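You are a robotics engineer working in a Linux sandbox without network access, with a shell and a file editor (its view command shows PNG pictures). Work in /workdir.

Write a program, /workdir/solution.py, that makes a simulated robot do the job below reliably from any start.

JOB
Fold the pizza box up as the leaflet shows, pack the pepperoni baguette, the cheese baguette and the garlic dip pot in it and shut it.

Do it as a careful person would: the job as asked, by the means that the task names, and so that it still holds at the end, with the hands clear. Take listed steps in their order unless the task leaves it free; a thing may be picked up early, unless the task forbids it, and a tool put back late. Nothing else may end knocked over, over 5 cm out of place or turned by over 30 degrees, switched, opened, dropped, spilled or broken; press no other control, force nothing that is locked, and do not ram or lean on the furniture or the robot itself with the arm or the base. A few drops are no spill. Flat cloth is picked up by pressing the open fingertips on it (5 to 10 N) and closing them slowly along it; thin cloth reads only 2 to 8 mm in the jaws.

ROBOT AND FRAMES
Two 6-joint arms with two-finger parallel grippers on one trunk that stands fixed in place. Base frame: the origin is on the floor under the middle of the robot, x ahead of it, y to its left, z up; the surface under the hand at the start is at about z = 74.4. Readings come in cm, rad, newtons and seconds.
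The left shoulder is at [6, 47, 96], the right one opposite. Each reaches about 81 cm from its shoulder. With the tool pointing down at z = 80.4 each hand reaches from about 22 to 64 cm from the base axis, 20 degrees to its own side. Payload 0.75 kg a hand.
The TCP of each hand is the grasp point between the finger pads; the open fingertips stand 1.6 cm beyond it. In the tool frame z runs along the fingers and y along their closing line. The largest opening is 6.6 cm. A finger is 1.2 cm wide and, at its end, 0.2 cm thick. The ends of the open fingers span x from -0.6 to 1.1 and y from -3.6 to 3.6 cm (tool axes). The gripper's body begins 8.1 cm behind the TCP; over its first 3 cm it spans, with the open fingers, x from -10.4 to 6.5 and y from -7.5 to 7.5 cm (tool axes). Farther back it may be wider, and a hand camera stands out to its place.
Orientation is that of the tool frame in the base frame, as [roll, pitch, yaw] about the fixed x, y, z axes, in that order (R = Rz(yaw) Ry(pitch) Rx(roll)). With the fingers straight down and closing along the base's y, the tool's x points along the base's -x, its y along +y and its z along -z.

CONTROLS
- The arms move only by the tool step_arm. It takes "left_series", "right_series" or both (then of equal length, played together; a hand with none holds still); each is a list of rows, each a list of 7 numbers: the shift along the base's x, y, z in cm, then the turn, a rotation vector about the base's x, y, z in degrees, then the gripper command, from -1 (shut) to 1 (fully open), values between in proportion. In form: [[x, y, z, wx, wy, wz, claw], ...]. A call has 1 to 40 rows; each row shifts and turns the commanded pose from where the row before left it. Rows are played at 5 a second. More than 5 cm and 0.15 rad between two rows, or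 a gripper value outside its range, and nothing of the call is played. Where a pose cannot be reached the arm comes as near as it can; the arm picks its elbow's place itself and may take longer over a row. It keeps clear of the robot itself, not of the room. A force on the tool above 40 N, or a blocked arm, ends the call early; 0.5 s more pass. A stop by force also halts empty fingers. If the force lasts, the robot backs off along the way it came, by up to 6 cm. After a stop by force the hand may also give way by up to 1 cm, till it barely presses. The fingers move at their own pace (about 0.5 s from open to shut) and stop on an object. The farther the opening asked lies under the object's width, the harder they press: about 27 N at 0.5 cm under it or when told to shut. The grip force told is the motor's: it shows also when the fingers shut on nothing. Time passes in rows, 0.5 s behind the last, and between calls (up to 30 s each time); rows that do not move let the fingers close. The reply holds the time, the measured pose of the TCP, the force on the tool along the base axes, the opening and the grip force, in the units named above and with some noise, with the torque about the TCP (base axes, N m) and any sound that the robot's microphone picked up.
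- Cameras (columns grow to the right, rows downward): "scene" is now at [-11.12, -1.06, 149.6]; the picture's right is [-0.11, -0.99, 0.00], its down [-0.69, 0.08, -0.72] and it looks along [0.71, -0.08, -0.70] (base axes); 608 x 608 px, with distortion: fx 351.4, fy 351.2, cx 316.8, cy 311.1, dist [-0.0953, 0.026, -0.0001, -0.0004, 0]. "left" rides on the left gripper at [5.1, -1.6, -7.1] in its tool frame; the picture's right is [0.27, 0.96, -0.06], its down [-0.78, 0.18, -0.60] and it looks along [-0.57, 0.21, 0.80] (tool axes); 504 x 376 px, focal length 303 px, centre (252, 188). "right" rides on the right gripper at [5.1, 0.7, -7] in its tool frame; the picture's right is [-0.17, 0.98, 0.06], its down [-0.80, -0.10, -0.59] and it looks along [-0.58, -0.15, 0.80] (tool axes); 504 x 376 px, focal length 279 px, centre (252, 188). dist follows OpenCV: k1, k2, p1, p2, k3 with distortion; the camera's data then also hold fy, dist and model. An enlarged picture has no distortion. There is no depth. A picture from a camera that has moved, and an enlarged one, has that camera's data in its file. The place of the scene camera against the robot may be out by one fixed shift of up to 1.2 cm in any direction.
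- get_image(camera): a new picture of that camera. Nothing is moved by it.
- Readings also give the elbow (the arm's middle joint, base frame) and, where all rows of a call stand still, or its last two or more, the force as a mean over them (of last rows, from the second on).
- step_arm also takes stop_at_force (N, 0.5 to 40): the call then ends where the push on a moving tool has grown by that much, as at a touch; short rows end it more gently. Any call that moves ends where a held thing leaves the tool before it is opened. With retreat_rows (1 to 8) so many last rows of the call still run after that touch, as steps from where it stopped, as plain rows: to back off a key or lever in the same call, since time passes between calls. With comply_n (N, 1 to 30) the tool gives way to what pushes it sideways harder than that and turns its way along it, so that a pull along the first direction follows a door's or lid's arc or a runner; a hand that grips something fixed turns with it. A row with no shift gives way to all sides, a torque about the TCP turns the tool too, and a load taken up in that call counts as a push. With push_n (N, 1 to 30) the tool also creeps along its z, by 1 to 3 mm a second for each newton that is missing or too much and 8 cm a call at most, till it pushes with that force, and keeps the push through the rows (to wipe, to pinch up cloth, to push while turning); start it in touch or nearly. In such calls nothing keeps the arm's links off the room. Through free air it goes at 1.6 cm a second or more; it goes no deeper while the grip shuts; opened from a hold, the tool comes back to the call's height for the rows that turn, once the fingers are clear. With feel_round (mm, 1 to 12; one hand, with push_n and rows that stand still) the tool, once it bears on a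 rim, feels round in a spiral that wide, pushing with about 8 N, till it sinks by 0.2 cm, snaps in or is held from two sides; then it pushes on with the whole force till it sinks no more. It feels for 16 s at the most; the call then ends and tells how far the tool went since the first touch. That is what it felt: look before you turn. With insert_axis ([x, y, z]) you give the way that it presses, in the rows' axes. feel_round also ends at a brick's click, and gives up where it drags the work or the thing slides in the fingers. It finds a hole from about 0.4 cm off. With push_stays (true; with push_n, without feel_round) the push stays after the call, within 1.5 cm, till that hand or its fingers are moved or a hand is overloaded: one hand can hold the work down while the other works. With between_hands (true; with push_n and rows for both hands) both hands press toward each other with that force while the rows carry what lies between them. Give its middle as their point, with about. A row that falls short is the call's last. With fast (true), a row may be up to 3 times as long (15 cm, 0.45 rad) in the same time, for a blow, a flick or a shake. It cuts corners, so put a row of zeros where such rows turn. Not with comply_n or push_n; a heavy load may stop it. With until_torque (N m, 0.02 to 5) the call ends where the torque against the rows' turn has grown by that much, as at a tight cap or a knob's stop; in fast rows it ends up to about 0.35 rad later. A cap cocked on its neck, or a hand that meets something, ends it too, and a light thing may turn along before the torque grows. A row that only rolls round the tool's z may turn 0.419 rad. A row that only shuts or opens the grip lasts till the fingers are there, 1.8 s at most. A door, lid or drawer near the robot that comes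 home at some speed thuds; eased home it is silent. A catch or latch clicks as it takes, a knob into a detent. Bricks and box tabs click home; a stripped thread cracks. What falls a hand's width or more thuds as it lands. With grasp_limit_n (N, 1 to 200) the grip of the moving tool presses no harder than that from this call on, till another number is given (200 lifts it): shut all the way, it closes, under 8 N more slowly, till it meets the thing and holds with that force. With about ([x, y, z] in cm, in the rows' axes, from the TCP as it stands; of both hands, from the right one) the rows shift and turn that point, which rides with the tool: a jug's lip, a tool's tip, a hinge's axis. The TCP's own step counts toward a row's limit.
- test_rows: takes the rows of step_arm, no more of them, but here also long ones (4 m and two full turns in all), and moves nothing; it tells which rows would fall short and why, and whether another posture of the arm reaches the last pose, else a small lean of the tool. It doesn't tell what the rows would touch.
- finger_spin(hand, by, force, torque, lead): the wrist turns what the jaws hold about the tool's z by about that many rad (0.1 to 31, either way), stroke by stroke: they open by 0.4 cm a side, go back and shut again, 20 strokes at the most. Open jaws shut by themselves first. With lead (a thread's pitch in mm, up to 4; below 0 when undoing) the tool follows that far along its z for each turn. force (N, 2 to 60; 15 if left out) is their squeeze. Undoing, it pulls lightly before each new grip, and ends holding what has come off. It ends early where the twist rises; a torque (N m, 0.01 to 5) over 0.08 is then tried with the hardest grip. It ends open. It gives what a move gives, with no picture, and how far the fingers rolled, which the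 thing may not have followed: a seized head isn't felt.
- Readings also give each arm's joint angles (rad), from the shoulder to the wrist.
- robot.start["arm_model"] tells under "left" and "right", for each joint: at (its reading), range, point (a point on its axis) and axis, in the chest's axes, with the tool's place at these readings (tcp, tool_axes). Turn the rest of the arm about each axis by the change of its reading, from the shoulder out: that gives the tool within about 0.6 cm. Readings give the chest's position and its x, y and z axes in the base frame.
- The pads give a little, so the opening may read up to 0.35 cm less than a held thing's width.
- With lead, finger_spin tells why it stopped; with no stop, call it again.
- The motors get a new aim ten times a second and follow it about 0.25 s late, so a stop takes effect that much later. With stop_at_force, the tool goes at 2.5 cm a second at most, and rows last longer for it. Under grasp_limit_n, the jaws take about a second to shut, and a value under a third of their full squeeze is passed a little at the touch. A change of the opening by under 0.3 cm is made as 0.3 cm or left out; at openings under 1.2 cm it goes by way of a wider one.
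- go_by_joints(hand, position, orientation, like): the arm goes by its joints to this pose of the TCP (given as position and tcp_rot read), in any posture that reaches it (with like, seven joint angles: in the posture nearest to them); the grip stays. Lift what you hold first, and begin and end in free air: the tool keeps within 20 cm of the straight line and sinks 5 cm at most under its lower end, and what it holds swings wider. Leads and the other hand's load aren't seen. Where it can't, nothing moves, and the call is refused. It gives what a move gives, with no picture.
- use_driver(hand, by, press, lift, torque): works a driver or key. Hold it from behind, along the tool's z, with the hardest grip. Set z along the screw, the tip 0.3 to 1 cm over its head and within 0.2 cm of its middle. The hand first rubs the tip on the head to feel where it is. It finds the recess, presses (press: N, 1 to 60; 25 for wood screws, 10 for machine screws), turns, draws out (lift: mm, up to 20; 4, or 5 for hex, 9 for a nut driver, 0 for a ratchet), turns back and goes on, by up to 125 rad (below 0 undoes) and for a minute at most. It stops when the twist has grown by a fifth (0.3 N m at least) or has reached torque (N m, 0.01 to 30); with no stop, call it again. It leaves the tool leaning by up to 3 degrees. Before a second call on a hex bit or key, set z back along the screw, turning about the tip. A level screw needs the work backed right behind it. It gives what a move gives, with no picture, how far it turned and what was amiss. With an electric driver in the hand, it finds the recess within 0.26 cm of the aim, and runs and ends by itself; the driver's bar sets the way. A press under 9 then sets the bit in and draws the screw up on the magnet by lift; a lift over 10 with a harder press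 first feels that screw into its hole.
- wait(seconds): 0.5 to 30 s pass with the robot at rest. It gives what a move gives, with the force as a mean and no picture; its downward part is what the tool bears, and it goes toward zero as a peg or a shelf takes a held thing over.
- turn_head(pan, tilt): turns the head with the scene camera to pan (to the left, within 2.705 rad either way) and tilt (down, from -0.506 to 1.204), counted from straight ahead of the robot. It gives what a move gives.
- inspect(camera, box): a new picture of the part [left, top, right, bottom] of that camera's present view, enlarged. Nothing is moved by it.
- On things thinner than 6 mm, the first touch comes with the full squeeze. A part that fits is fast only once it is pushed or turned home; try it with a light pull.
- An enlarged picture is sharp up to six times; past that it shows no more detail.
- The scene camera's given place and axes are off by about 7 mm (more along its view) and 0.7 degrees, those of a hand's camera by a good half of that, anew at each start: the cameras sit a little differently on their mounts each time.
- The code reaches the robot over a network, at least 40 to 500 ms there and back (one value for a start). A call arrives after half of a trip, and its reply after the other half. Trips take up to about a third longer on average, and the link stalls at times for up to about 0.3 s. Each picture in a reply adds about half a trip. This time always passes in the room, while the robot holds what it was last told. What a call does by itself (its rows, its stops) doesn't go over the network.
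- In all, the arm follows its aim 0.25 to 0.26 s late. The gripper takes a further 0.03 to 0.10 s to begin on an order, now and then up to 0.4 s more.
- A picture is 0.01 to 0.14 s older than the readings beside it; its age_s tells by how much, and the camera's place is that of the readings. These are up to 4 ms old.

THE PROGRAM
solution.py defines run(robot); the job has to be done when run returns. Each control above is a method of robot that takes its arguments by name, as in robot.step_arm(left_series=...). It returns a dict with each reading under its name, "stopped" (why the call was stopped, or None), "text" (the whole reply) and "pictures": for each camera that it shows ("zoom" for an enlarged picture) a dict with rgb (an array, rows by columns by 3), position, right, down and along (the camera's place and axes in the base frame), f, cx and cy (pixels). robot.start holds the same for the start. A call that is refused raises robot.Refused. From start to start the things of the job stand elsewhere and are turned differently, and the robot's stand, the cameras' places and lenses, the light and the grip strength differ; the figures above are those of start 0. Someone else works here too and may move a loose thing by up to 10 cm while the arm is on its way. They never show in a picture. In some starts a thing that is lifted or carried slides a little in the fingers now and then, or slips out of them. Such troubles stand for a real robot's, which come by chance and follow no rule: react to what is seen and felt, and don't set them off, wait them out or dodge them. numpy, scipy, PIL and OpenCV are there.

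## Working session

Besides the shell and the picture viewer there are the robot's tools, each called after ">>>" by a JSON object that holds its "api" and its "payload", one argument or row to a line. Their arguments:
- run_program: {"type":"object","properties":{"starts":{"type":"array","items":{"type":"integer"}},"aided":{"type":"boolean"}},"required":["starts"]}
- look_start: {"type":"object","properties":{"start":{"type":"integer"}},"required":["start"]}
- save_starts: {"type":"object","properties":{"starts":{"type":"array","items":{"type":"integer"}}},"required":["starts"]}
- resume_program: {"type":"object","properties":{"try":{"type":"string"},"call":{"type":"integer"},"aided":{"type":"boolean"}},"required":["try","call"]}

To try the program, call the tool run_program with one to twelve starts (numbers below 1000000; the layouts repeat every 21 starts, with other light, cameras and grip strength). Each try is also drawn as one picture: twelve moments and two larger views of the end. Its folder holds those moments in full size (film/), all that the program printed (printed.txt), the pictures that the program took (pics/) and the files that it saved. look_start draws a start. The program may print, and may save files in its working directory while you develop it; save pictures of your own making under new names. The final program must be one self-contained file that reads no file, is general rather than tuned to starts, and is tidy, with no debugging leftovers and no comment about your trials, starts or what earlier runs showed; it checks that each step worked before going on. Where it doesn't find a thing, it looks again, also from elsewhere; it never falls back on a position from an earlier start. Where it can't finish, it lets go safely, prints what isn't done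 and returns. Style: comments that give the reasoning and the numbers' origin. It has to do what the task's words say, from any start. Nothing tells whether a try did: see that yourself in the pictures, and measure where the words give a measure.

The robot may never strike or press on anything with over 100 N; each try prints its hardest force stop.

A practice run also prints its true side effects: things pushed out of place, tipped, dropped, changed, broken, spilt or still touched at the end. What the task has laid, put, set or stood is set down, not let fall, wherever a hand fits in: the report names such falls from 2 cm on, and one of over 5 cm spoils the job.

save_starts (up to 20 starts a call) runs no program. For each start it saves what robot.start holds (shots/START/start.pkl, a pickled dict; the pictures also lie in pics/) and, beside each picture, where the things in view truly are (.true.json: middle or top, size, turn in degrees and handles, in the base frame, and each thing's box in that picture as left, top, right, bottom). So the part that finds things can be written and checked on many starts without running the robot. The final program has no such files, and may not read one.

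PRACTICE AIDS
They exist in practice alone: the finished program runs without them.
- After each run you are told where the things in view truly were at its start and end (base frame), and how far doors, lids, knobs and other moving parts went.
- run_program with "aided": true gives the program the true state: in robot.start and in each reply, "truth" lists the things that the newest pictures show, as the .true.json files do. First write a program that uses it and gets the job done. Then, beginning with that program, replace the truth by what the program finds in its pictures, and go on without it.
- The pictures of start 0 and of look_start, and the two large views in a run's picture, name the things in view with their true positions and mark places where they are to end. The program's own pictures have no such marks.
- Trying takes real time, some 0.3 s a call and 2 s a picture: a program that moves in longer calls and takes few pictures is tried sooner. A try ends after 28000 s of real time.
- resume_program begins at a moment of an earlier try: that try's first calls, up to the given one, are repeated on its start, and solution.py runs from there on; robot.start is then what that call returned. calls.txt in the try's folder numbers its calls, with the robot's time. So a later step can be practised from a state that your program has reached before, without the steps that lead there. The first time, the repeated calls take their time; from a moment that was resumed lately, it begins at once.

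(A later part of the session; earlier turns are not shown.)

>>> {"api": "run_program", "payload": {
  "starts": [306,307,308,309,310,311,312,313]
}}

```text
start 306: the program ran to its end; ended at 1159 s after 504 calls; force stops 1, the hardest at 40 N; side effects: pizza box front is still touched; pizza box inner is still touched; pizza box left dust is still touched; picture: runs/086_start306/film.png
truly, at the start (base frame, cm): pizza box middle [47.2, -3.8, 74.8], turned 19.0 degrees; pepperoni baguette middle [67.8, -46.5, 75.9], turned -21.0 degrees; pizza box inside top [47.1, -3.7, 74.9], turned 19.0 degrees; cheese baguette middle [71.6, -35.5, 75.9], turned 156.0 degrees; garlic dip pot middle [38.3, 47.2, 75.9], turned -109.0 degrees; pizza box lid middle [38.7, 20.3, 74.8], turned to 0.0 degrees (shut 90.0, open 0.0); pizza box back wall middle [42.9, 8.5, 74.8], turned to -0.0 degrees (shut 90.0, open 0.0); pizza box left lid wing middle [27.7, 16.8, 74.8], turned to 0.0 degrees (shut 90.0, open 0.0); pizza box left back ear middle [31.0, 4.3, 74.8], turned to 0.0 degrees (shut 90.0, open 0.0); pizza box right lid wing middle [49.5, 24.5, 74.8], turned to 0.0 degrees (shut 90.0, open 0.0); pizza box right back ear middle [54.7, 12.6, 74.8], turned to 0.0 degrees (shut 90.0, open 0.0); pizza box lid flap middle [34.7, 31.8, 74.8], turned to 0.0 degrees (shut 90.0, open 0.0); pizza box left side middle [35.3, -8.0, 74.8], turned to 0.0 degrees (shut 90.0, open 0.0); pizza box right side middle [59.1, 0.3, 74.8], turned to 0.0 degrees (shut 90.0, open 0.0); pizza box front wall middle [51.5, -16.2, 74.8], turned to -0.0 degrees (shut 90.0, open 0.0); pizza box left front ear middle [39.8, -20.5, 74.8], turned to -0.0 degrees (shut 90.0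, open 0.0)
truly, at the end (base frame, cm): pizza box middle [30.1, -48.4, 89.0], turned 0.0 degrees; pepperoni baguette middle [67.8, -46.5, 75.9], turned -21.0 degrees; pizza box inside top [30.1, -48.2, 89.0], turned 0.0 degrees; cheese baguette middle [71.6, -35.5, 75.9], turned 156.0 degrees; garlic dip pot middle [38.3, 47.2, 75.9], turned -109.0 degrees; pizza box inner wall middle [29.1, -56.1, 98.3], turned to 6.8 degrees (shut 90.0, open 0.0); pizza box wall top middle [29.1, -58.8, 98.4], turned to 100.3 degrees (shut 90.0, open 0.0); pizza box front wall middle [29.4, -58.5, 96.1], turned to 48.1 degrees (shut 90.0, open 0.0); pizza box right front ear middle [36.8, -56.4, 96.8], turned to 90.5 degrees (shut 90.0, open 0.0); pizza box left front ear middle [21.8, -56.3, 95.2], turned to 91.5 degrees (shut 90.0, open 0.0); pizza box right side middle [40.2, -47.3, 92.2], turned to 84.5 degrees (shut 90.0, open 0.0); pizza box left side middle [19.5, -47.4, 89.9], turned to 82.0 degrees (shut 90.0, open 0.0); pizza box right back ear middle [38.0, -38.1, 87.5], turned to 92.1 degrees (shut 90.0, open 0.0); pizza box left back ear middle [22.6, -38.0, 85.9], turned to 90.9 degrees (shut 90.0, open 0.0); pizza box back wall middle [30.8, -36.7, 83.2], turned to 4.2 degrees (shut 90.0, open 0.0); pizza box lid middle [31.2, -24.9, 79.0], turned to 4.1 degrees (shut 90.0, open 0.0)
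truly, parts that move: pizza box lid turns from 90 (shut) to 0 (open) degrees: 0 at the start, -1.4 to 8 on the way, 4.1 at the end; pizza box back wall turns from 90 (shut) to 0 (open) degrees: -0 at the start, -2.7 to 12.5 on the way, 4.2 at the end; pizza box left lid wing turns from 90 (shut) to 0 (open) degrees: 0 at the start, 0 to 3.6 on the way, 1.1 at the end; pizza box left back ear turns from 90 (shut) to 0 (open) degrees: 0 at the start, -6 to 172 on the way, 90.9 at the end; pizza box right lid wing turns from 90 (shut) to 0 (open) degrees: 0 at the start, 0 to 1.4 on the way, 1.4 at the end; pizza box right back ear turns from 90 (shut) to 0 (open) degrees: 0 at the start, -14 to 172 on the way, 92.1 at the end; pizza box lid flap turns from 90 (shut) to 0 (open) degrees: 0 at the start, 0 to 0.1 on the way, 0 at the end; pizza box left side turns from 90 (shut) to 0 (open) degrees: 0 at the start, 0 to 137.4 on the way, 82 at the end
Letting go and looking again: the right hand does not get to its place.
Stopped: the box cannot be made out. Not done: rolling the front wall over, folding the lid's wings and flap, packing, shutting the box.

start 307: the program ran to its end; ended at 1940 s after 852 calls; force stops 1, the hardest at 40 N; side effects: none; picture: runs/086_start307/film.png
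truly, at the start (base frame, cm): pizza box middle [42.5, -9.9, 73.4], turned 30.0 degrees; pepperoni baguette middle [43.2, -41.0, 74.6], turned 31.0 degrees; pizza box inside top [42.4, -9.7, 73.6], turned 30.0 degrees; cheese baguette middle [49.6, -48.3, 74.6], turned 55.0 degrees; garlic dip pot middle [35.3, 44.9, 74.6], turned 150.0 degrees; pizza box back wall middle [36.0, 1.5, 73.4], turned to -0.0 degrees (shut 90.0, open 0.0); pizza box left back ear middle [25.1, -4.8, 73.4], turned to 0.0 degrees (shut 90.0, open 0.0); pizza box left front ear middle [38.1, -27.6, 73.4], turned to -0.0 degrees (shut 90.0, open 0.0); pizza box lid middle [29.8, 12.4, 73.4], turned to 0.0 degrees (shut 90.0, open 0.0); pizza box left lid wing middle [19.5, 6.9, 73.4], turned to 0.0 degrees (shut 90.0, open 0.0); pizza box left side middle [31.5, -16.1, 73.4], turned to 0.0 degrees (shut 90.0, open 0.0); baking tray middle [45.3, -44.9, 73.8], turned 58.0 degrees; pizza box right back ear middle [46.9, 7.6, 73.4], turned to 0.0 degrees (shut 90.0, open 0.0); pizza box right lid wing middle [39.7, 18.4, 73.4], turned to 0.0 degrees (shut 90.0, open 0.0); pizza box front wall middle [48.9, -21.3, 73.4], turned to -0.0 degrees (shut 90.0, open 0.0); pizza box wall top middle [50.3, -23.6, 73.4], turned to 0.0 degrees (shut 90.0, open 0.0)
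truly, at the end (base frame, cm): pizza box middle [41.7, -10.8, 73.4], turned 0.0 degrees; garlic dip pot middle [42.4, -5.4, 74.9], turned 149.0 degrees; baking tray middle [45.2, -45.2, 73.8], turned 59.0 degrees; pizza box wall top middle [41.6, -21.2, 78.3], turned to 84.8 degrees (shut 90.0, open 0.0)
truly, parts that move: pizza box back wall turns from 90 (shut) to 0 (open) degrees: -0 at the start, -0 to 90.7 on the way, 88.2 at the end; pizza box left back ear turns from 90 (shut) to 0 (open) degrees: 0 at the start, -7.6 to 172 on the way, 92.7 at the end; pizza box left front ear turns from 90 (shut) to 0 (open) degrees: -0 at the start, -7.7 to 172 on the way, 89.6 at the end; pizza box lid turns from 90 (shut) to 0 (open) degrees: 0 at the start, -3.6 to 93.5 on the way, 93.5 at the end; pizza box left lid wing turns from 90 (shut) to 0 (open) degrees: 0 at the start, 0 to 163.5 on the way, 95.8 at the end; pizza box left side turns from 90 (shut) to 0 (open) degrees: 0 at the start, 0 to 138.2 on the way, 90.6 at the end; pizza box right back ear turns from 90 (shut) to 0 (open) degrees: 0 at the start, -18.4 to 172 on the way, 93.4 at the end; pizza box right lid wing turns from 90 (shut) to 0 (open) degrees: 0 at the start, 0 to 165.4 on the way, 97.9 at the end
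The box is folded, packed and shut.

start 308: the program ran to its end; ended at 1958 s after 813 calls; force stops 1, the hardest at 40 N; side effects: none; picture: runs/086_start308/film.png
truly, at the start (base frame, cm): pizza box middle [37.2, 8.2, 74.7], turned -162.0 degrees; pepperoni baguette middle [66.4, -46.8, 75.9], turned 28.0 degrees; pizza box inside top [37.3, 8.1, 74.9], turned -162.0 degrees; cheese baguette middle [59.7, -43.6, 75.9], turned -131.0 degrees; garlic dip pot middle [35.5, 35.4, 75.8], turned 77.0 degrees; pizza box right side middle [25.2, 4.4, 74.7], turned to 0.0 degrees (shut 90.0, open 0.0); pizza box right front ear middle [21.2, 17.0, 74.7], turned to -0.0 degrees (shut 90.0, open 0.0); pizza box right back ear middle [29.3, -8.0, 74.7], turned to 0.0 degrees (shut 90.0, open 0.0); pizza box front wall middle [33.2, 20.7, 74.7], turned to -0.0 degrees (shut 90.0, open 0.0); pizza box back wall middle [41.2, -4.2, 74.7], turned to -0.0 degrees (shut 90.0, open 0.0); pizza box wall top middle [32.3, 23.3, 74.7], turned to 0.0 degrees (shut 90.0, open 0.0); pizza box inner wall middle [31.5, 25.8, 74.7], turned to 0.0 degrees (shut 90.0, open 0.0); pizza box left side middle [49.2, 12.1, 74.7], turned to 0.0 degrees (shut 90.0, open 0.0); pizza box left front ear middle [45.1, 24.7, 74.7], turned to -0.0 degrees (shut 90.0, open 0.0); pizza box left back ear middle [53.1, -0.3, 74.7], turned to 0.0 degrees (shut 90.0, open 0.0); pizza box right lid wing middle [34.1, -20.0, 74.7], turned to 0.0 degrees (shut 90.0, open 0.0)
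truly, at the end (base frame, cm): pizza box middle [42.3, 8.9, 74.7], turned -180.0 degrees; pepperoni baguette middle [46.6, 7.5, 75.8], turned 83.0 degrees; cheese baguette middle [38.0, 7.3, 75.8], turned -82.0 degrees; garlic dip pot middle [42.2, 14.7, 76.1], turned 77.0 degrees; baking tray middle [62.9, -45.1, 75.1], turned 65.0 degrees
truly, parts that move: pizza box right side turns from 90 (shut) to 0 (open) degrees: 0 at the start, 0 to 140.8 on the way, 89.9 at the end; pizza box right front ear turns from 90 (shut) to 0 (open) degrees: -0 at the start, -13.1 to 172 on the way, 89.6 at the end; pizza box right back ear turns from 90 (shut) to 0 (open) degrees: 0 at the start, -13.1 to 172 on the way, 89.4 at the end; pizza box front wall turns from 90 (shut) to 0 (open) degrees: -0 at the start, -2.4 to 90.8 on the way, 89.4 at the end; pizza box back wall turns from 90 (shut) to 0 (open) degrees: -0 at the start, -0.9 to 90.7 on the way, 87.5 at the end; pizza box wall top turns from 90 (shut) to 0 (open) degrees: 0 at the start, -0.4 to 107.1 on the way, 86.3 at the end; pizza box inner wall turns from 90 (shut) to 0 (open) degrees: 0 at the start, 0 to 109.3 on the way, 92.8 at the end; pizza box left side turns from 90 (shut) to 0 (open) degrees: 0 at the start, -8.7 to 142.6 on the way, 91.4 at the end
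The box is folded, packed and shut.

start 309: the program ran to its end; ended at 2088 s after 892 calls; force stops 0; side effects: none; picture: runs/086_start309/film.png
truly, at the start (base frame, cm): pizza box middle [48.6, -1.0, 73.4], turned 13.0 degrees; pepperoni baguette middle [50.9, -32.6, 74.6], turned 112.0 degrees; pizza box inside top [48.5, -0.8, 73.5], turned 13.0 degrees; cheese baguette middle [58.5, -40.2, 74.6], turned -139.0 degrees; garlic dip pot middle [64.2, 43.2, 74.4], turned -44.0 degrees; pizza box left front ear middle [39.5, -16.8, 73.4], turned to -0.0 degrees (shut 90.0, open 0.0); pizza box left side middle [36.4, -3.9, 73.4], turned to 0.0 degrees (shut 90.0, open 0.0); pizza box front wall middle [51.6, -13.7, 73.4], turned to -0.0 degrees (shut 90.0, open 0.0); pizza box wall top middle [52.3, -16.4, 73.4], turned to 0.0 degrees (shut 90.0, open 0.0); pizza box inner wall middle [52.9, -19.0, 73.4], turned to 0.0 degrees (shut 90.0, open 0.0); pizza box left back ear middle [33.4, 8.8, 73.4], turned to 0.0 degrees (shut 90.0, open 0.0); pizza box left lid wing middle [31.3, 21.6, 73.4], turned to 0.0 degrees (shut 90.0, open 0.0); baking tray middle [54.6, -35.6, 73.7], turned 51.0 degrees; pizza box right front ear middle [63.9, -11.0, 73.4], turned to -0.0 degrees (shut 90.0, open 0.0); pizza box back wall middle [45.5, 11.7, 73.4], turned to -0.0 degrees (shut 90.0, open 0.0); pizza box lid middle [42.6, 23.9, 73.4], turned to 0.0 degrees (shut 90.0, open 0.0)
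truly, at the end (base frame, cm): garlic dip pot middle [38.8, -8.0, 74.7], turned -87.0 degrees; pizza box wall top middle [40.5, -23.6, 78.2], turned to 85.2 degrees (shut 90.0, open 0.0); baking tray middle [54.7, -35.7, 73.7], turned 51.0 degrees; pizza box front wall middle [40.6, -24.0, 75.8], turned to 89.4 degrees (shut 90.0, open 0.0); pizza box inner wall middle [40.5, -23.2, 75.9], turned to 93.9 degrees (shut 90.0, open 0.0); pizza box lid flap middle [40.4, -22.8, 75.6], turned to 85.7 degrees (shut 90.0, open 0.0)
truly, parts that move: pizza box left front ear turns from 90 (shut) to 0 (open) degrees: -0 at the start, -4.1 to 172 on the way, 89.6 at the end; pizza box left side turns from 90 (shut) to 0 (open) degrees: 0 at the start, 0 to 136.5 on the way, 90.1 at the end; pizza box front wall turns from 90 (shut) to 0 (open) degrees: -0 at the start, -1.5 to 90.9 on the way, 89.4 at the end; pizza box wall top turns from 90 (shut) to 0 (open) degrees: 0 at the start, 0 to 105.1 on the way, 85.2 at the end; pizza box inner wall turns from 90 (shut) to 0 (open) degrees: 0 at the start, 0 to 108.8 on the way, 93.9 at the end; pizza box left back ear turns from 90 (shut) to 0 (open) degrees: 0 at the start, -4.1 to 172 on the way, 89.4 at the end; pizza box left lid wing turns from 90 (shut) to 0 (open) degrees: 0 at the start, 0 to 164.3 on the way, 95.7 at the end; pizza box right front ear turns from 90 (shut) to 0 (open) degrees: -0 at the start, -10.7 to 172 on the way, 89.6 at the end
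The box is folded, packed and shut.

start 310: the program ran to its end; ended at 1900 s after 740 calls; force stops 1, the hardest at 40 N; side effects: none; picture: runs/086_start310/film.png
truly, at the start (base frame, cm): pizza box middle [47.1, -10.6, 74.4], turned 2.0 degrees; pepperoni baguette middle [36.9, -42.8, 75.6], turned 71.0 degrees; pizza box inside top [47.1, -10.4, 74.6], turned 2.0 degrees; cheese baguette middle [45.4, -47.7, 75.6], turned 33.0 degrees; garlic dip pot middle [62.5, 28.5, 75.5], turned -72.0 degrees; pizza box left front ear middle [35.0, -24.3, 74.4], turned to -0.0 degrees (shut 90.0, open 0.0); pizza box inner wall middle [47.8, -29.1, 74.4], turned to 0.0 degrees (shut 90.0, open 0.0); pizza box wall top middle [47.7, -26.4, 74.4], turned to 0.0 degrees (shut 90.0, open 0.0); pizza box left back ear middle [34.1, 2.0, 74.4], turned to 0.0 degrees (shut 90.0, open 0.0); pizza box front wall middle [47.6, -23.7, 74.4], turned to -0.0 degrees (shut 90.0, open 0.0); baking tray middle [41.5, -46.5, 74.7], turned -108.0 degrees; pizza box left lid wing middle [34.5, 14.9, 74.4], turned to 0.0 degrees (shut 90.0, open 0.0); pizza box left side middle [34.5, -11.1, 74.4], turned to 0.0 degrees (shut 90.0, open 0.0); pizza box back wall middle [46.6, 2.5, 74.4], turned to -0.0 degrees (shut 90.0, open 0.0); pizza box lid middle [46.1, 15.0, 74.4], turned to 0.0 degrees (shut 90.0, open 0.0); pizza box right front ear middle [60.1, -23.3, 74.4], turned to -0.0 degrees (shut 90.0, open 0.0)
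truly, at the end (base frame, cm): pizza box middle [41.7, -8.4, 74.4], turned -1.0 degrees; garlic dip pot middle [41.9, -1.8, 75.8], turned -116.0 degrees; baking tray middle [41.3, -46.4, 74.7], turned -108.0 degrees
truly, parts that move: pizza box left front ear turns from 90 (shut) to 0 (open) degrees: -0 at the start, -8.4 to 172 on the way, 89.6 at the end; pizza box inner wall turns from 90 (shut) to 0 (open) degrees: 0 at the start, 0 to 108.8 on the way, 94.2 at the end; pizza box wall top turns from 90 (shut) to 0 (open) degrees: 0 at the start, 0 to 103.2 on the way, 84.9 at the end; pizza box left back ear turns from 90 (shut) to 0 (open) degrees: 0 at the start, -8.4 to 172 on the way, 89.6 at the end; pizza box front wall turns from 90 (shut) to 0 (open) degrees: -0 at the start, -2.4 to 90.8 on the way, 89.4 at the end; pizza box left lid wing turns from 90 (shut) to 0 (open) degrees: 0 at the start, 0 to 153.9 on the way, 89.6 at the end; pizza box left side turns from 90 (shut) to 0 (open) degrees: 0 at the start, 0 to 138.6 on the way, 90.5 at the end; pizza box back wall turns from 90 (shut) to 0 (open) degrees: -0 at the start, -4.5 to 90.7 on the way, 87.5 at the end
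The box is folded, packed and shut.

start 311: the program ran to its end; ended at 1907 s after 842 calls; force stops 0; side effects: none; picture: runs/086_start311/film.png
truly, at the start (base frame, cm): pizza box middle [37.5, -6.8, 73.4], turned 32.0 degrees; pepperoni baguette middle [58.6, -43.0, 74.5], turned 100.0 degrees; pizza box inside top [37.4, -6.7, 73.5], turned 32.0 degrees; cheese baguette middle [67.6, -46.7, 74.5], turned -129.0 degrees; garlic dip pot middle [38.7, 40.4, 74.5], turned 98.0 degrees; pizza box back wall middle [30.5, 4.3, 73.4], turned to -0.0 degrees (shut 90.0, open 0.0); pizza box right back ear middle [41.2, 10.9, 73.4], turned to 0.0 degrees (shut 90.0, open 0.0); pizza box lid middle [23.9, 14.9, 73.4], turned to 0.0 degrees (shut 90.0, open 0.0); pizza box right lid wing middle [33.5, 21.4, 73.4], turned to 0.0 degrees (shut 90.0, open 0.0); pizza box left front ear middle [33.8, -24.7, 73.4], turned to 0.0 degrees (shut 90.0, open 0.0); pizza box wall top middle [45.8, -20.2, 73.4], turned to -0.0 degrees (shut 90.0, open 0.0); pizza box front wall middle [44.4, -17.9, 73.4], turned to -0.0 degrees (shut 90.0, open 0.0); pizza box inner wall middle [47.3, -22.5, 73.4], turned to 0.0 degrees (shut 90.0, open 0.0); pizza box right side middle [48.1, -0.1, 73.4], turned to 0.0 degrees (shut 90.0, open 0.0); pizza box left side middle [26.8, -13.5, 73.4], turned to 0.0 degrees (shut 90.0, open 0.0); pizza box lid flap middle [17.5, 25.2, 73.4], turned to 0.0 degrees (shut 90.0, open 0.0)
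truly, at the end (base frame, cm): pizza box middle [44.1, -9.3, 73.4], turned -4.0 degrees; garlic dip pot middle [44.6, -3.4, 74.8], turned 113.0 degrees; baking tray middle [62.6, -44.4, 73.8], turned 61.0 degrees
truly, parts that move: pizza box back wall turns from 90 (shut) to 0 (open) degrees: -0 at the start, -1.9 to 90.6 on the way, 87.5 at the end; pizza box right back ear turns from 90 (shut) to 0 (open) degrees: 0 at the start, -2.9 to 172 on the way, 89.5 at the end; pizza box lid turns from 90 (shut) to 0 (open) degrees: 0 at the start, -2.5 to 93.8 on the way, 93.8 at the end; pizza box right lid wing turns from 90 (shut) to 0 (open) degrees: 0 at the start, 0 to 168.7 on the way, 98.6 at the end; pizza box left front ear turns from 90 (shut) to 0 (open) degrees: 0 at the start, -24.3 to 172 on the way, 89.6 at the end; pizza box wall top turns from 90 (shut) to 0 (open) degrees: -0 at the start, -0 to 101.6 on the way, 85.5 at the end; pizza box front wall turns from 90 (shut) to 0 (open) degrees: -0 at the start, -1.7 to 90.8 on the way, 89.4 at the end; pizza box inner wall turns from 90 (shut) to 0 (open) degrees: 0 at the start, 0 to 109.6 on the way, 93.7 at the end
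The box is folded, packed and shut.

start 312: the program ran to its end; ended at 1979 s after 810 calls; force stops 0; side effects: none; picture: runs/086_start312/film.png
truly, at the start (base frame, cm): pizza box middle [37.5, -13.2, 75.1], turned -6.0 degrees; pepperoni baguette middle [43.4, -45.2, 76.2], turned 6.0 degrees; pizza box inside top [37.5, -13.1, 75.2], turned -6.0 degrees; cheese baguette middle [48.0, -53.7, 76.2], turned 16.0 degrees; garlic dip pot middle [54.5, 24.2, 76.2], turned 171.0 degrees; pizza box back wall middle [38.9, -0.2, 75.1], turned to -0.0 degrees (shut 90.0, open 0.0); pizza box left back ear middle [26.4, 1.0, 75.1], turned to 0.0 degrees (shut 90.0, open 0.0); pizza box lid middle [40.2, 12.2, 75.1], turned to 0.0 degrees (shut 90.0, open 0.0); pizza box left side middle [25.0, -11.9, 75.1], turned to 0.0 degrees (shut 90.0, open 0.0); baking tray middle [45.9, -50.7, 75.4], turned -161.0 degrees; pizza box left lid wing middle [28.7, 13.8, 75.1], turned to 0.0 degrees (shut 90.0, open 0.0); pizza box right back ear middle [51.3, -1.6, 75.1], turned to 0.0 degrees (shut 90.0, open 0.0); pizza box right side middle [50.0, -14.6, 75.1], turned to 0.0 degrees (shut 90.0, open 0.0); pizza box inner wall middle [35.5, -31.6, 75.1], turned to 0.0 degrees (shut 90.0, open 0.0); pizza box right lid wing middle [51.7, 11.4, 75.1], turned to 0.0 degrees (shut 90.0, open 0.0); pizza box wall top middle [35.8, -29.0, 75.1], turned to 0.0 degrees (shut 90.0, open 0.0)
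truly, at the end (base frame, cm): pizza box middle [43.0, -10.1, 75.1], turned 7.0 degrees; garlic dip pot middle [42.1, -4.1, 76.5], turned -145.0 degrees; baking tray middle [45.9, -50.7, 75.4], turned -161.0 degrees; burger sauce bottle flip lid middle [69.7, -77.3, 96.6], turned to -0.0 degrees (shut 0.0, open 150.0)
truly, parts that move: pizza box back wall turns from 90 (shut) to 0 (open) degrees: -0 at the start, -4 to 90.6 on the way, 87.7 at the end; pizza box left back ear turns from 90 (shut) to 0 (open) degrees: 0 at the start, -6.1 to 172 on the way, 91.5 at the end; pizza box lid turns from 90 (shut) to 0 (open) degrees: 0 at the start, -2.3 to 93.4 on the way, 93.4 at the end; pizza box left side turns from 90 (shut) to 0 (open) degrees: 0 at the start, 0 to 137.5 on the way, 90.2 at the end; pizza box left lid wing turns from 90 (shut) to 0 (open) degrees: 0 at the start, 0 to 159.8 on the way, 93.5 at the end; pizza box right back ear turns from 90 (shut) to 0 (open) degrees: 0 at the start, -1.6 to 172 on the way, 92.2 at the end; pizza box right side turns from 90 (shut) to 0 (open) degrees: 0 at the start, -8.5 to 135.1 on the way, 91 at the end; pizza box inner wall turns from 90 (shut) to 0 (open) degrees: 0 at the start, 0 to 108.8 on the way, 94.5 at the end
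The box is folded, packed and shut.

start 313: the program ran to its end; ended at 2111 s after 788 calls; force stops 2, the hardest at 40 N; side effects: none; picture: runs/086_start313/film.png
truly, at the start (base frame, cm): pizza box middle [45.2, 3.3, 74.8], turned 3.0 degrees; pepperoni baguette middle [59.9, -44.7, 75.9], turned 176.0 degrees; pizza box inside top [45.2, 3.5, 74.9], turned 3.0 degrees; cheese baguette middle [62.7, -37.8, 75.9], turned 3.0 degrees; garlic dip pot middle [27.0, 43.1, 75.8], turned 91.0 degrees; pizza box left side middle [32.6, 2.8, 74.8], turned to 0.0 degrees (shut 90.0, open 0.0); pizza box left back ear middle [32.1, 15.8, 74.8], turned to 0.0 degrees (shut 90.0, open 0.0); pizza box inner wall middle [46.0, -15.1, 74.8], turned to 0.0 degrees (shut 90.0, open 0.0); pizza box wall top middle [45.9, -12.5, 74.8], turned to 0.0 degrees (shut 90.0, open 0.0); pizza box back wall middle [44.6, 16.4, 74.8], turned to -0.0 degrees (shut 90.0, open 0.0); pizza box front wall middle [45.8, -9.7, 74.8], turned to -0.0 degrees (shut 90.0, open 0.0); pizza box left front ear middle [33.3, -10.5, 74.8], turned to -0.0 degrees (shut 90.0, open 0.0); pizza box left lid wing middle [32.4, 28.7, 74.8], turned to 0.0 degrees (shut 90.0, open 0.0); pizza box right front ear middle [58.3, -9.3, 74.8], turned to -0.0 degrees (shut 90.0, open 0.0); pizza box lid middle [44.0, 28.9, 74.8], turned to 0.0 degrees (shut 90.0, open 0.0); baking tray middle [60.4, -41.1, 75.1], turned -25.0 degrees
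truly, at the end (base frame, cm): pizza box middle [41.0, -9.0, 74.8], turned 0.0 degrees; garlic dip pot middle [41.2, -3.3, 76.1], turned 135.0 degrees; baking tray middle [60.4, -41.1, 75.1], turned -25.0 degrees
truly, parts that move: pizza box left side turns from 90 (shut) to 0 (open) degrees: 0 at the start, 0 to 139 on the way, 89.1 at the end; pizza box left back ear turns from 90 (shut) to 0 (open) degrees: 0 at the start, -9.3 to 172 on the way, 89.5 at the end; pizza box inner wall turns from 90 (shut) to 0 (open) degrees: 0 at the start, 0 to 109.7 on the way, 97.3 at the end; pizza box wall top turns from 90 (shut) to 0 (open) degrees: 0 at the start, 0 to 102.7 on the way, 81.8 at the end; pizza box back wall turns from 90 (shut) to 0 (open) degrees: -0 at the start, -0 to 90.7 on the way, 87.5 at the end; pizza box front wall turns from 90 (shut) to 0 (open) degrees: -0 at the start, -1.6 to 90.8 on the way, 89.5 at the end; pizza box left front ear turns from 90 (shut) to 0 (open) degrees: -0 at the start, -9.4 to 172 on the way, 89.6 at the end; pizza box left lid wing turns from 90 (shut) to 0 (open) degrees: 0 at the start, 0 to 160.9 on the way, 93.9 at the end
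The box is folded, packed and shut.
```

View /workdir/runs/086_start306/film.png

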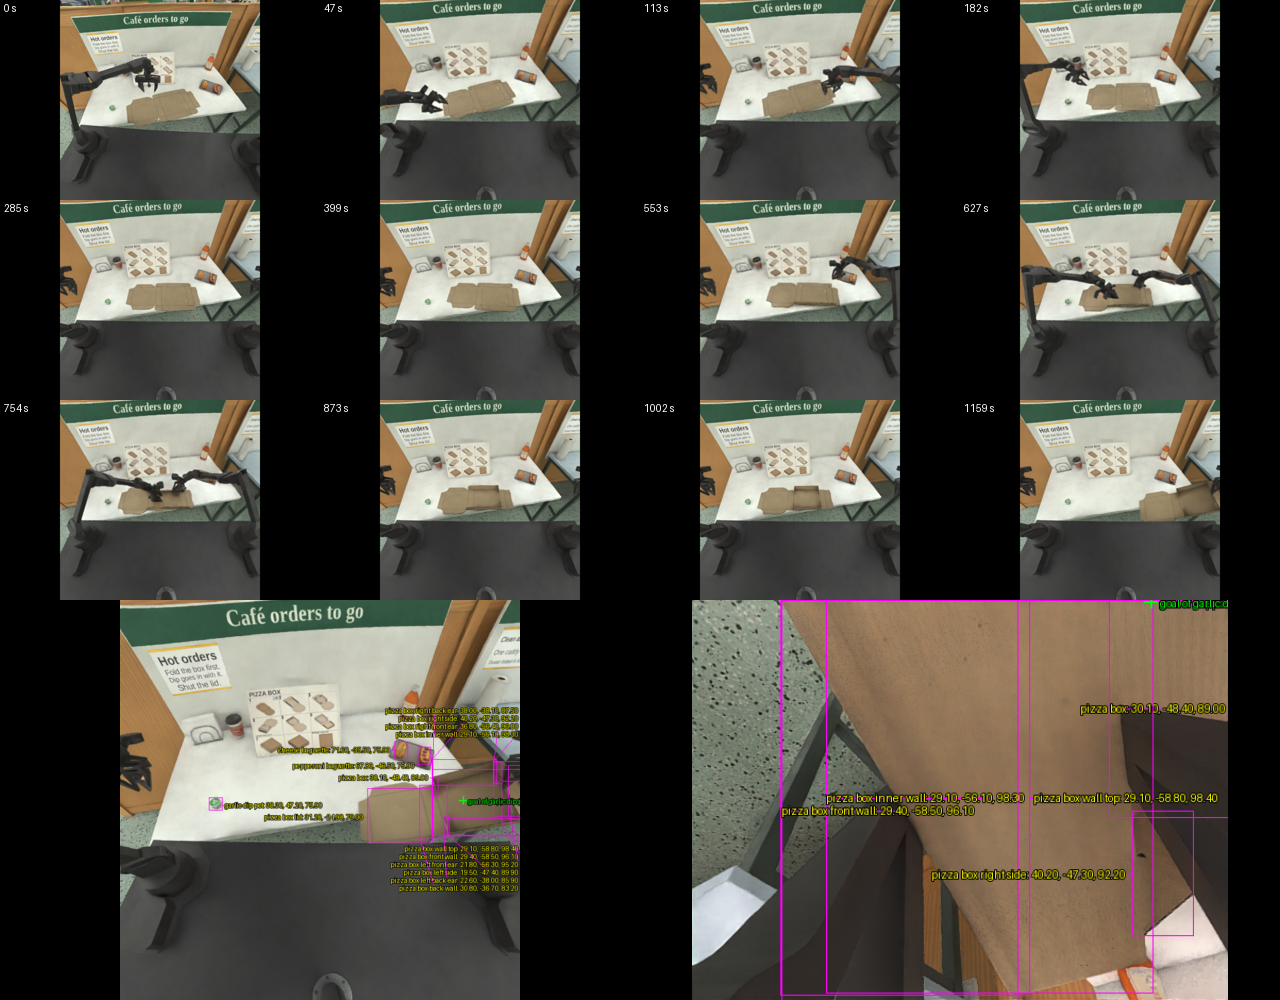

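```bash
cd /workdir; tail -60 runs/086_start306/calls.txt | cut -c1-220; ls runs/086_start306/pics/*.png | sort -V | tail -20
```

```text
445 1017.9 s step_arm
446 1019.0 s step_arm
447 1020.6 s step_arm
448 1021.3 s step_arm
449 1022.8 s step_arm
450 1025.9 s step_arm
451 1030.5 s wait
452 1032.2 s step_arm
453 1033.8 s step_arm
454 1035.5 s step_arm
455 1037.8 s step_arm
456 1039.9 s step_arm
457 1041.7 s step_arm
458 1047.8 s step_arm
459 1047.9 s inspect
460 1048.1 s get_image
461 1053.7 s step_arm
462 1053.8 s inspect
463 1055.6 s step_arm
464 1057.1 s step_arm
465 1058.0 s step_arm
466 1061.4 s step_arm
467 1063.0 s step_arm
468 1064.5 s step_arm
469 1067.8 s step_arm
470 1069.8 s step_arm
471 1070.5 s step_arm
472 1071.9 s step_arm
473 1073.4 s step_arm
474 1075.0 s step_arm
475 1076.4 s step_arm
476 1107.0 s wait
477 1108.9 s step_arm
478 1110.9 s step_arm
479 1112.4 s step_arm
480 1114.0 s step_arm
481 1115.5 s step_arm
482 1121.3 s step_arm
483 1121.3 s inspect
484 1121.6 s get_image
485 1127.3 s step_arm
486 1127.4 s inspect
487 1129.2 s step_arm
488 1130.9 s step_arm
489 1131.9 s step_arm
490 1135.4 s step_arm
491 1136.4 s step_arm
492 1138.9 s step_arm
493 1140.3 s step_arm
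494 1143.4 s step_arm
495 1144.7 s step_arm
496 1146.2 s step_arm
497 1147.6 s step_arm
498 1148.8 s step_arm
499 1150.3 s step_arm
500 1151.9 s step_arm
501 1157.4 s step_arm
502 1157.5 s inspect
503 1158.0 s inspect
504 1158.5 s inspect
runs/086_start306/pics/418_scene.png
runs/086_start306/pics/420_zoom.png
runs/086_start306/pics/441_zoom.png
runs/086_start306/pics/442_scene.png
runs/086_start306/pics/444_zoom.png
runs/086_start306/pics/464_zoom.png
runs/086_start306/pics/465_scene.png
runs/086_start306/pics/467_zoom.png
runs/086_start306/pics/481_zoom.png
runs/086_start306/pics/482_scene.png
runs/086_start306/pics/484_zoom.png
runs/086_start306/pics/502_zoom.png
runs/086_start306/pics/503_scene.png
runs/086_start306/pics/505_zoom.png
runs/086_start306/pics/527_zoom.png
runs/086_start306/pics/528_scene.png
runs/086_start306/pics/530_zoom.png
runs/086_start306/pics/546_zoom.png
runs/086_start306/pics/547_zoom.png
runs/086_start306/pics/548_zoom.png
```

```bash
cd /workdir && cat src/e_fold.py
```

```text
# ------------------------------------------------------------------- folding
#
# A crease springs back to half the angle that it was bent to, or to 0.6 of it
# when it is held for some seconds. So every panel is bent well past upright.
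# No fingertip gets under card that lies flat. So each crease is broken first:
# one hand presses the panel on the table while the other tips the rest of the
# box up. The panel then hovers, and a finger can push it on from below.

HANDLE = "far front ear"
HOVERING = range(0, 40, 2)


def raise_ear(rig):
    """Bend the first edge up: an ear, whose short crease is the weakest."""
    arm = rig.front

    def way(tilt):
        return [Spot((12.1, y, z), jaws_y(lean, tilt=tilt), OPEN, -1) for y, z, lean in ((-16.6, 2, 6), (-16.6, 0.1, 6), (-15.5, 4, -36))]

    # The outer finger stands on the table, 0.35 cm off the ear's end.
    tilt, = rig.choose(arm, way, (0, -7, -14, -21))
    above, on, _ = way(tilt)
    rig.approach(arm, above)
    rig.go(arm, on, on._replace(push=-4 * Z), step=0.5, rows=2)
    rig.bear_down(arm, -14 * Z)
    # Level the hand till the inner finger takes the load: 14 N moved by 6.6 cm make 0.9 N m.
    outer, moments = rig.spot(arm, -1), []
    for lean in np.arange(5.3, -3, -0.7):
        rig.go(arm, outer._replace(attitude=jaws_y(lean, tilt=tilt)), fresh=False)
        moments.append(arm.moment @ rig.box.basis[:, 0])
        if abs(moments[-1] - moments[0]) > 0.6:
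            break
    # 8 N against the ear's end carry it along by friction, and are too few to buckle it.
    rig.play(Path(arm).to(width=0).to(rows=3), grasp_limit_n=8)
    inner = rig.spot(arm, 1)
    rig.go(arm, *(inner._replace(attitude=jaws_y(lean - angle, tilt=tilt)) for angle in range(3, 37, 3)), fresh=False)
    carried = arm.opening > 4.5
    rig.go(arm, *(inner._replace(attitude=jaws_y(lean - angle, tilt=tilt)) for angle in (31, 26, 21)), fresh=False)
    rig.play(Path(arm).to(width=OPEN), grasp_limit_n=200)
    rig.withdraw(arm, back=3, up=2)
    if not carried:
        raise Retry("the ear slid off the finger")


def tip_up(rig, lifter, presser, crease, outward, degrees, follow):
    """Tip the pinched box up about the crease of the pressed panel; the hand turns by a share of that."""
    held, pivot, axis = rig.spot(lifter), on_card(crease, outward), np.cross(Z, outward)

    def arc(first, last, count):
        return [held._replace(point=pivot + turn(axis, angle) @ (held.point - pivot),
                              attitude=turn(axis, follow * angle) @ held.attitude)
                for angle in np.linspace(first, last, count + 1)[1:]]

    if rig.go(lifter, *arc(0, degrees, 13)):
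        rig.wait(4)
    reached = min(range(degrees + 1), key=lambda angle: rig.miss(lifter, *arc(0, angle, 1)))
    # The presser leaves half way down, or it would flatten the new crease again.
    rig.go(lifter, *arc(reached, reached / 2, 5))
    rig.withdraw(presser, up=9)
    rig.go(lifter, *arc(reached / 2, 0.5, 6))
    rig.withdraw(lifter, width=4, back=6, up=2)


def pinch_side(rig, arm, s, y, leans, z=2.0, flips=(1, -1)):
    """Take a standing side wall between the fingers."""
    own, fold = 1 if arm is rig.front else -1, rig.fold(f"{WHICH[s]} side")

    def way(lean):
        return [Spot(on_card((s * SIDE_X, y), s * X, (fold, r)), jaws_x(own * lean), 3.5) for r in (WALL + 1, z)]

    above, on = way(*rig.choose(arm, way, leans, flips=flips))
    rig.approach(arm, above)
    rig.pinch(arm, on)


def crease_near_side(rig):
    """Break the near side's crease, lifting the blank by the ear that has been bent up."""
    arm = rig.front
    rig.hold(rig.rear, -11.2, 3, (25, 32, 40), width=0)

    def way():
        under = [Spot((12.2, y, z), jaws_y(45), 5, -1) for y, z in ((-17.3, 1.2), (-16.8, 0.55), (-15.4, 0.55), (-14.3, 1.2))]
        return under + [Spot(on_card((12.2, -EAR_Y), -Y, (fold, r)), jaws_y(90 - fold), 1.5) for fold, r in ((48, 3), (50, 1.5))]

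    first, *under, astride, root = way(*rig.choose(arm, way))
    rig.approach(arm, first)
    for spot in under:
        rig.settle(arm, spot)
    rig.go(arm, astride, rows=5)
    rig.pinch(arm, root)
    tip_up(rig, arm, rig.rear, (-SIDE_X, 0), -X, 50, follow=0.8)


def flatten_ear(rig):
    """A bent ear would prop its side on the front wall."""
    rig.hold(rig.front, 12.2, -14.5, (25, 32, 40), width=0, push=-6 * Z)
    rig.wait(15)


def crease_far_side(rig):
    """Break the far side's crease, lifting the box by the near side."""
    rig.hold(rig.front, 11.7, -6, (20, 28, 36, 44), width=0)
    pinch_side(rig, rig.rear, NEAR, 7, (40, 34, 46))
    tip_up(rig, rig.rear, rig.front, (SIDE_X, 0), X, 50, follow=0.6)


def push_over(rig, arm, crease, length, last, leans, seconds):
    """Push a hovering side or wing up and over with the inside of one finger, and hold it there."""
    s, own, r = np.sign(crease[0]), 1 if arm is rig.front else -1, length - 0.9

    def at(angle, radius, width, push=0.0, drop=0.0, lean=None):
        x, y, z = on_card(crease, s * X, (angle, radius))
        return Spot((x, y, max(z - drop, 0.65)), jaws_x(own * (lean or chosen)), width, s, -push * s * X)

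    chosen, = rig.choose(arm, lambda lean: [at(7, length + 1, OPEN, lean=lean), at(last, r, 3, lean=lean)], leans)
    rig.approach(arm, at(13, length + 1, OPEN))
    rig.settle(arm, at(0, length - 0.1, OPEN))
    # The edge rides up the pad, 1 cm above the fingertip, till the fingertip meets the face.
    rig.go(arm, *(at(angle, length, OPEN, push=5, drop=1.05) for angle in range(13, 57, 7)), at(90, r - 0.3, 4, push=6), step=0.5)
    for _ in range(7):
        arm.carry_on()
        x, _, z = rig.spot(arm, s).point - on_card(crease, s * X)
        angle = np.degrees(np.arctan2(z, s * x))
        aim = min(angle + 20, last)
        if angle > last - 5 or not rig.go(arm, at(aim, r, 3, push=7 * np.sin(np.radians(aim))), rows=3):
            break
    rig.wait(seconds)
    arm.relax()
    rig.go(arm, *(at(angle, r, 4) for angle in (115, 90, 70)), step=1, fresh=False)
    rig.withdraw(arm, up=6)


def fold_side(rig, s):
    """At 140 degrees the side's ears meet the end walls."""
    rig.hold(rig.rear, 0, 4, (40, 45), width=5)
    push_over(rig, rig.front, (s * SIDE_X, -5.5), WALL, 138, (20, 28, 36, 44), seconds=30)


def break_and_fold(rig, name, least, crease, fold):
    """Bring a flat side or wing to rest at `least` degrees or more."""
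    for _ in range(3):
        # From the camera a far panel has much the same outline at 15 degrees as at 70; only the last
        # move tells which it is. So where pushing has come to nothing twice, the crease is broken anew.
        rig.expect({name: 0})
        rig.until(name, 6, crease, {name: HOVERING})
        with suppress(Failed):
            return rig.until(name, least, fold, {name: range(44, 112, 2)}, tries=2)
    raise Failed(f"the {name} does not stay up")


def hover_near_side(rig):
    """Break the near side's crease; and once more whenever pushing has left it as low as it was."""
    if rig.fold("near side") < 28:
        rig.expect({"near side": 0})
        # At 8 degrees the ear's end is 0.8 cm off the table, which lets a fingertip in.
        rig.until("near side", 12, crease_near_side, {"near side": HOVERING}, {HANDLE: HOVERING},
                  before=lambda rig: rig.until(HANDLE, 8, raise_ear, {HANDLE: HOVERING}, tries=8))


def fold_sides(rig):
    rig.until("near side", 74, partial(fold_side, s=NEAR), {"near side": range(12, 100, 2)}, tries=5, before=hover_near_side)
    if rig.fold(HANDLE) > 10:
        rig.perform(flatten_ear, {HANDLE: HOVERING})
    break_and_fold(rig, "far side", 74, crease_far_side, partial(fold_side, s=FAR))


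def fold_ear(rig, s, end, name):
    """Sweep an ear round into the box, and squeeze it flat against its side; it springs back to square."""
    arm, holder = (rig.front, rig.rear)[::-end]
    rig.hold(holder, 0, -3.5 * end, (35, 40, 45))

    def spots(places, finger, lean, yaw, tilt):
        """Places are counted from the ear's crease: inward, along the side, up; then comes the opening."""
        attitude = jaws_x(-end * lean, s * end * yaw, -s * tilt)
        return [Spot((s * (SIDE_X - u), end * (EAR_Y - v), z), attitude, width, s * finger) for u, v, z, width in places]

    if rig.fold(name) < 45:
        # The outer finger breaks the crease low down, where its push does not tip the side over.
        way = partial(spots, [(u, v, z, 5) for u, v, z in (
            (-2.6, -4.6, 6), (-2.2, -4.6, 1.1), (0.5, -4.6, 1.1), (2.6, -3.6, 1.1), (3.9, -1.8, 1.1),
            (4.2, 0.3, 1.1), (3.8, 1.5, 1.1), (3.6, -3, 1.5), (3.6, -3, 7))], 1)
        above, beside, *sweep, back, up = way(*rig.choose(arm, way, (20, 30, 40), (0, 10, 20, 30), (0,)))
        rig.approach(arm, above)
        rig.settle(arm, beside, 0.5)
        rig.go(arm, *sweep[:2], step=0.7)
        rig.go(arm, *sweep[2:], step=0.7)
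        arm.relax()
        rig.go(arm, back, up, step=1.5, fresh=False)
    # The inner finger takes over. The squeeze comes 0.5 cm inward, so that the side is not pulled open.
    way = partial(spots, [(1.8, -4.6, 7, 6), (1.8, -4.6, 2.4, 6), (3.2, -2, 2.4, 6), (3.4, 0.5, 2.4, 6),
                          (2.8, 2.5, 2.4, 5.6), (1.7, 3.6, 2.4, 3), (0.5, 3.8, 2.4, 0)], -1)
    above, beside, *sweep = way(*rig.choose(arm, way, (20, 30, 40, 45), (0, 10, 20), (0, 5, 10)))
    rig.approach(arm, above, height=7)
    rig.settle(arm, beside, 0.5)
    rig.go(arm, *sweep[:2])
    rig.go(arm, *sweep[2:], rows=3)
    rig.withdraw(arm, width=2.5, up=6)


def stand_side_up(rig, s):
    """Bring a side that has sagged back to upright."""
    rig.hold(rig.rear, 0, 4, (40, 45))
    pinch_side(rig, rig.front, s, -4, (25, 33, 41), z=3)
    rig.go(rig.front, rig.spot(rig.front)._replace(point=on_card((s * SIDE_X, -4), s * X, (102, 3))), rows=4)


def fold_ears(rig):
    for (end, which), s in product(((-1, "front"), (1, "back")), (NEAR, FAR)):
        ear, side = f"{WHICH[s]} {which} ear", f"{WHICH[s]} side"
        rig.until(ear, 76, partial(fold_ear, s=s, end=end, name=ear), {ear: range(0, 116, 4), side: range(66, 98, 4)})
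    for s, which in WHICH.items():
        if rig.fold(f"{which} side") < 82:
            rig.perform(partial(stand_side_up, s=s), {f"{which} side": range(66, 98, 2)})


def on_front(wall, strip, inner, r, off=0.0):
    """The point r along the inner wall, at these folds of the front wall, its top strip and the inner wall."""
    return on_card((0, -WALL_Y), -Y, (wall, WALL), (strip, STRIP), (inner, r), off=off)


def crease_front_wall(rig):
    rig.hold(rig.front, 0, -12.4, (30, 38), width=0)
    pinch_side(rig, rig.rear, NEAR, 1, (38, 32), z=3)
    tip_up(rig, rig.rear, rig.front, (0, -WALL_Y), -Y, 35, follow=0.5)


def crease_top_strip(rig):
    """Pinch the hovering front across its two upper creases and twist, which breaks the lower of them.

    Pushing alone would only bend the front wall over the ears.
    """
    arm = rig.front
    rig.hold(rig.rear, 0, 3, (45,), push=(0, -3, -16))

    def astride(wall, strip, r=-STRIP - 0.45, width=1.3):
        return Spot(on_front(wall, strip, 0, r), jaws_y(90 - wall - strip), width)

    if rig.fold("front wall") < 35:
        first, under = (Spot((0, y, z), jaws_y(35), 6, -1) for y, z in ((-22.3, 1.5), (-20, 0.8)))
        lift = [Spot(on_front(wall, 0, 0, r), jaws_y(40), 4, -1) for wall, r in ((15, 3.7), (30, 3.3), (40, 3))]
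    else:
        # A front that has been up and has sprung back is taken from above.
        bend = rig.fold("top strip") + rig.fold("inner wall")
        first, under, *lift = (astride(rig.fold("front wall"), bend, r, 4) for r in (7, 2))
    twist = [astride(*folds)._replace(push=-2 * Z, shut=True) for folds in ((42, 30), (38, 60), (25, 100))]
    rig.choose(arm, lambda: [first, astride(42, 0), twist[-1]])
    rig.approach(arm, first)
    rig.settle(arm, under, 0.4)
    rig.go(arm, *lift, astride(42, 0, 2), step=0.6)
    rig.pinch(arm, astride(42, 0))
    for spot in twist:
        rig.go(arm, spot, step=0.4)
    rig.wait(30)
    rig.go(arm, astride(22, 58)._replace(shut=True), step=0.7)
    rig.withdraw(arm, width=3, back=7, up=0)


def roll_front_over(rig):
    """One finger stands the front wall up; the other rolls the inner wall over the ears, till its tabs click."""
    arm, clicks = rig.front, rig.clicks
    rig.hold(rig.rear, 0, 3, (45,), push=(0, -3, -16))

    def backing(wall, below=0.9, push=0.0):
        """The fingertip keeps below the wall's upper crease, in whose notch it would catch."""
        return Spot(on_front(wall, 0, 0, -STRIP - below, off=0.2), jaws_y(50), OPEN, -1, push * rising(-Y, wall + 90))

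    def spanning(strip, inner):
        point, (_, y, z) = on_front(89, strip, inner, 3.7, off=0.2), backing(89).point
        return between((0, y - 0.05, min(z, point[2])), point, push=(0, 2.5 * (5 < inner < 40), -2))

    first, wall = Spot((0, -22, 6), jaws_y(50), OPEN, -1), rig.fold("front wall")
    rig.choose(arm, lambda: [first, backing(15), spanning(90, 72)])
    rig.approach(arm, first)
    rig.go(arm, first._replace(point=(0, -16, 1.3)))
    rig.settle(arm, backing(wall - 5), 0.4)
    # The jaws are quicker than the arm, so the fingertip rises by up to 0.6 cm as they close in.
    rig.go(arm, *(backing(*at, push=5) for at in np.linspace((wall, 0.9), (80, 1.5), 8)), step=0.6)
    rig.settle(arm, backing(89)._replace(width=4.9), 0.2)
    for folds in ((68, 0), (85, 3), (92, 15), (92, 30), (92, 45), (92, 60), (90, 72)):
        # The ears prop the inner wall for a while; when they give, the robot may take that for a lost grip and stop.
        spot = spanning(*folds)
        for _ in range(3):
            beyond = folds[1] > 20 and arm.pose()[0][2] < rig.pose(spot, arm.flip)[0][2]
            if beyond or rig.go(arm, spot, step=0.3, rows=4) and rig.miss(arm, spot) < 1:
                break
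    if rig.box.local(arm.pose()[0])[2] > WALL - 1:
        raise Retry("the inner wall does not go down")
    # The tabs scrape on the base. Rocking the shut hand lifts them on to their slots, and presses them in.
    for z, lean, push in 4 * ((1.3, 5, 0), (1.2, 10, 0), (1.05, 0, 6), (1.0, -6, 9)):
        rig.go(arm, Spot((0, -10.35, z), jaws_y(lean), 0, push=-push * Z), rows=4)
        # Jaws that stay open are propped by an inner wall that has stayed up; more rocking would unfold it.
        if rig.clicks >= clicks + 2 or arm.opening > 3.3:
            break
    rig.withdraw(arm, width=max(arm.opening + 2, 3), up=8)


def bend_top_strip(rig):
    rig.until("top strip", 40, crease_top_strip, {"front wall": range(0, 64, 4), "top strip": range(0, 88, 8)})


def fold_front(rig):
    rig.until("front wall", 7, crease_front_wall, {"front wall": range(0, 30)})
    # Unless the tabs hold it, the front wall springs back to about 50 degrees and the inner wall to 20.
    rig.until("front wall", 80, roll_front_over,
              {"front wall": (*range(18, 72, 4), 90), "top strip": range(0, 88, 8), "inner wall": (20, 98)}, before=bend_top_strip)
    rig.expect({"top strip": 82, "inner wall": 97, "near side": 89, "far side": 89})


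def on_lid(wall, lid, r, off=0.0):
    """The point r along the lid, at these folds of the back wall and the lid."""
    return on_card((0, WALL_Y), Y, (wall, WALL), (lid, r), off=off)


def pinch_front_wall(rig):
    def way(tilt):
        return [Spot((0, -10.3, z), jaws_y(tilt=tilt), 3.5) for z in (6.5, 2.5)]

    above, on = way(*rig.choose(rig.front, way, (0, -10, -20)))
    rig.approach(rig.front, above)
    rig.pinch(rig.front, on, thickness=3 * CARD)


def crease_back_wall(rig):
    rig.hold(rig.rear, 0, 13, (40, 45), width=0)
    pinch_front_wall(rig)
    tip_up(rig, rig.front, rig.rear, (0, WALL_Y), Y, 44, follow=0.9)


def hover_lid(rig):
    """At 4.5 degrees the lid's end is 2 cm off the table, which lets the fingertips in."""
    rig.until("back wall", 4.5, crease_back_wall)


def crease_wing(rig, s):
    rig.hold(rig.rear, s * (WING_X + 1.6), 27, (20, 28, 36, 10), width=0)
    pinch_side(rig, rig.front, -s, -2, (30, 37, 44), z=2.4)
    tip_up(rig, rig.front, rig.rear, (s * SIDE_X, 0), s * X, 52, follow=0.6)


def fold_wing(rig, s):
    """This leaves the wing leaning in by a few degrees, so that it finds its way inside the side wall."""
    rig.hold(rig.front, 0, 24, (45,), width=3, push=-17 * Z)
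    push_over(rig, rig.rear, (s * WING_X, 30), WING, 155, (36, 30), seconds=5)


def fold_flap(rig):
    """Fold the flap so that it rests at about 70 degrees: its spring against the front wall keeps the box shut."""
    arm, flat = rig.rear, rig.fold("flap") < 20
    hold_lid = partial(rig.hold, rig.front, 0, 25, (45,), width=3, push=(0, 3, -16))

    def pushing(angle, lean, push=5):
        """The soft arm may run 1 cm ahead of its aim, so the finger keeps 1.4 cm from the flap's edge."""
        return Spot(on_card((0, FLAP_Y), Y, (angle, 2.6)), jaws_y(-lean), 3, 1, push * rising(Y, angle + 90))

    first, under = (Spot((0, FLAP_Y + y, z), jaws_y(-50), 6, 1) for y, z in ((6, 1.5), (2.6, 0.65)))
    rig.choose(arm, lambda: [first, pushing(120, 25)])
    # A flat flap is off the table only as long as the lid hovers.
    if not flat:
        hold_lid()
    rig.approach(arm, first)
    rig.settle(arm, under)
    if flat:
        hold_lid()
    rig.go(arm, pushing(22, 45), pushing(43, 35), pushing(65, 25), pushing(85, 30), step=0.4)
    for angle in (105, 120, 120):
        rig.go(arm, pushing(angle, 25), rows=3)
    rig.wait(5)
    arm.relax()
    rig.go(arm, *(pushing(angle, 25, 0) for angle in (100, 80, 50)), fresh=False)
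    rig.withdraw(arm, back=3, up=4)


def fold_lid_edges(rig):
    for s in (FAR, NEAR):
        break_and_fold(rig, f"{WHICH[s]} wing", 88, partial(crease_wing, s=s), partial(fold_wing, s=s))
    rig.until("flap", 58, fold_flap, {"flap": range(0, 84, 4)}, before=hover_lid)
    # Once it is packed, the box can be neither dragged nor tipped.
    for _ in range(2):
        rig.make_room_for(close_lid)
        hover_lid(rig)
```

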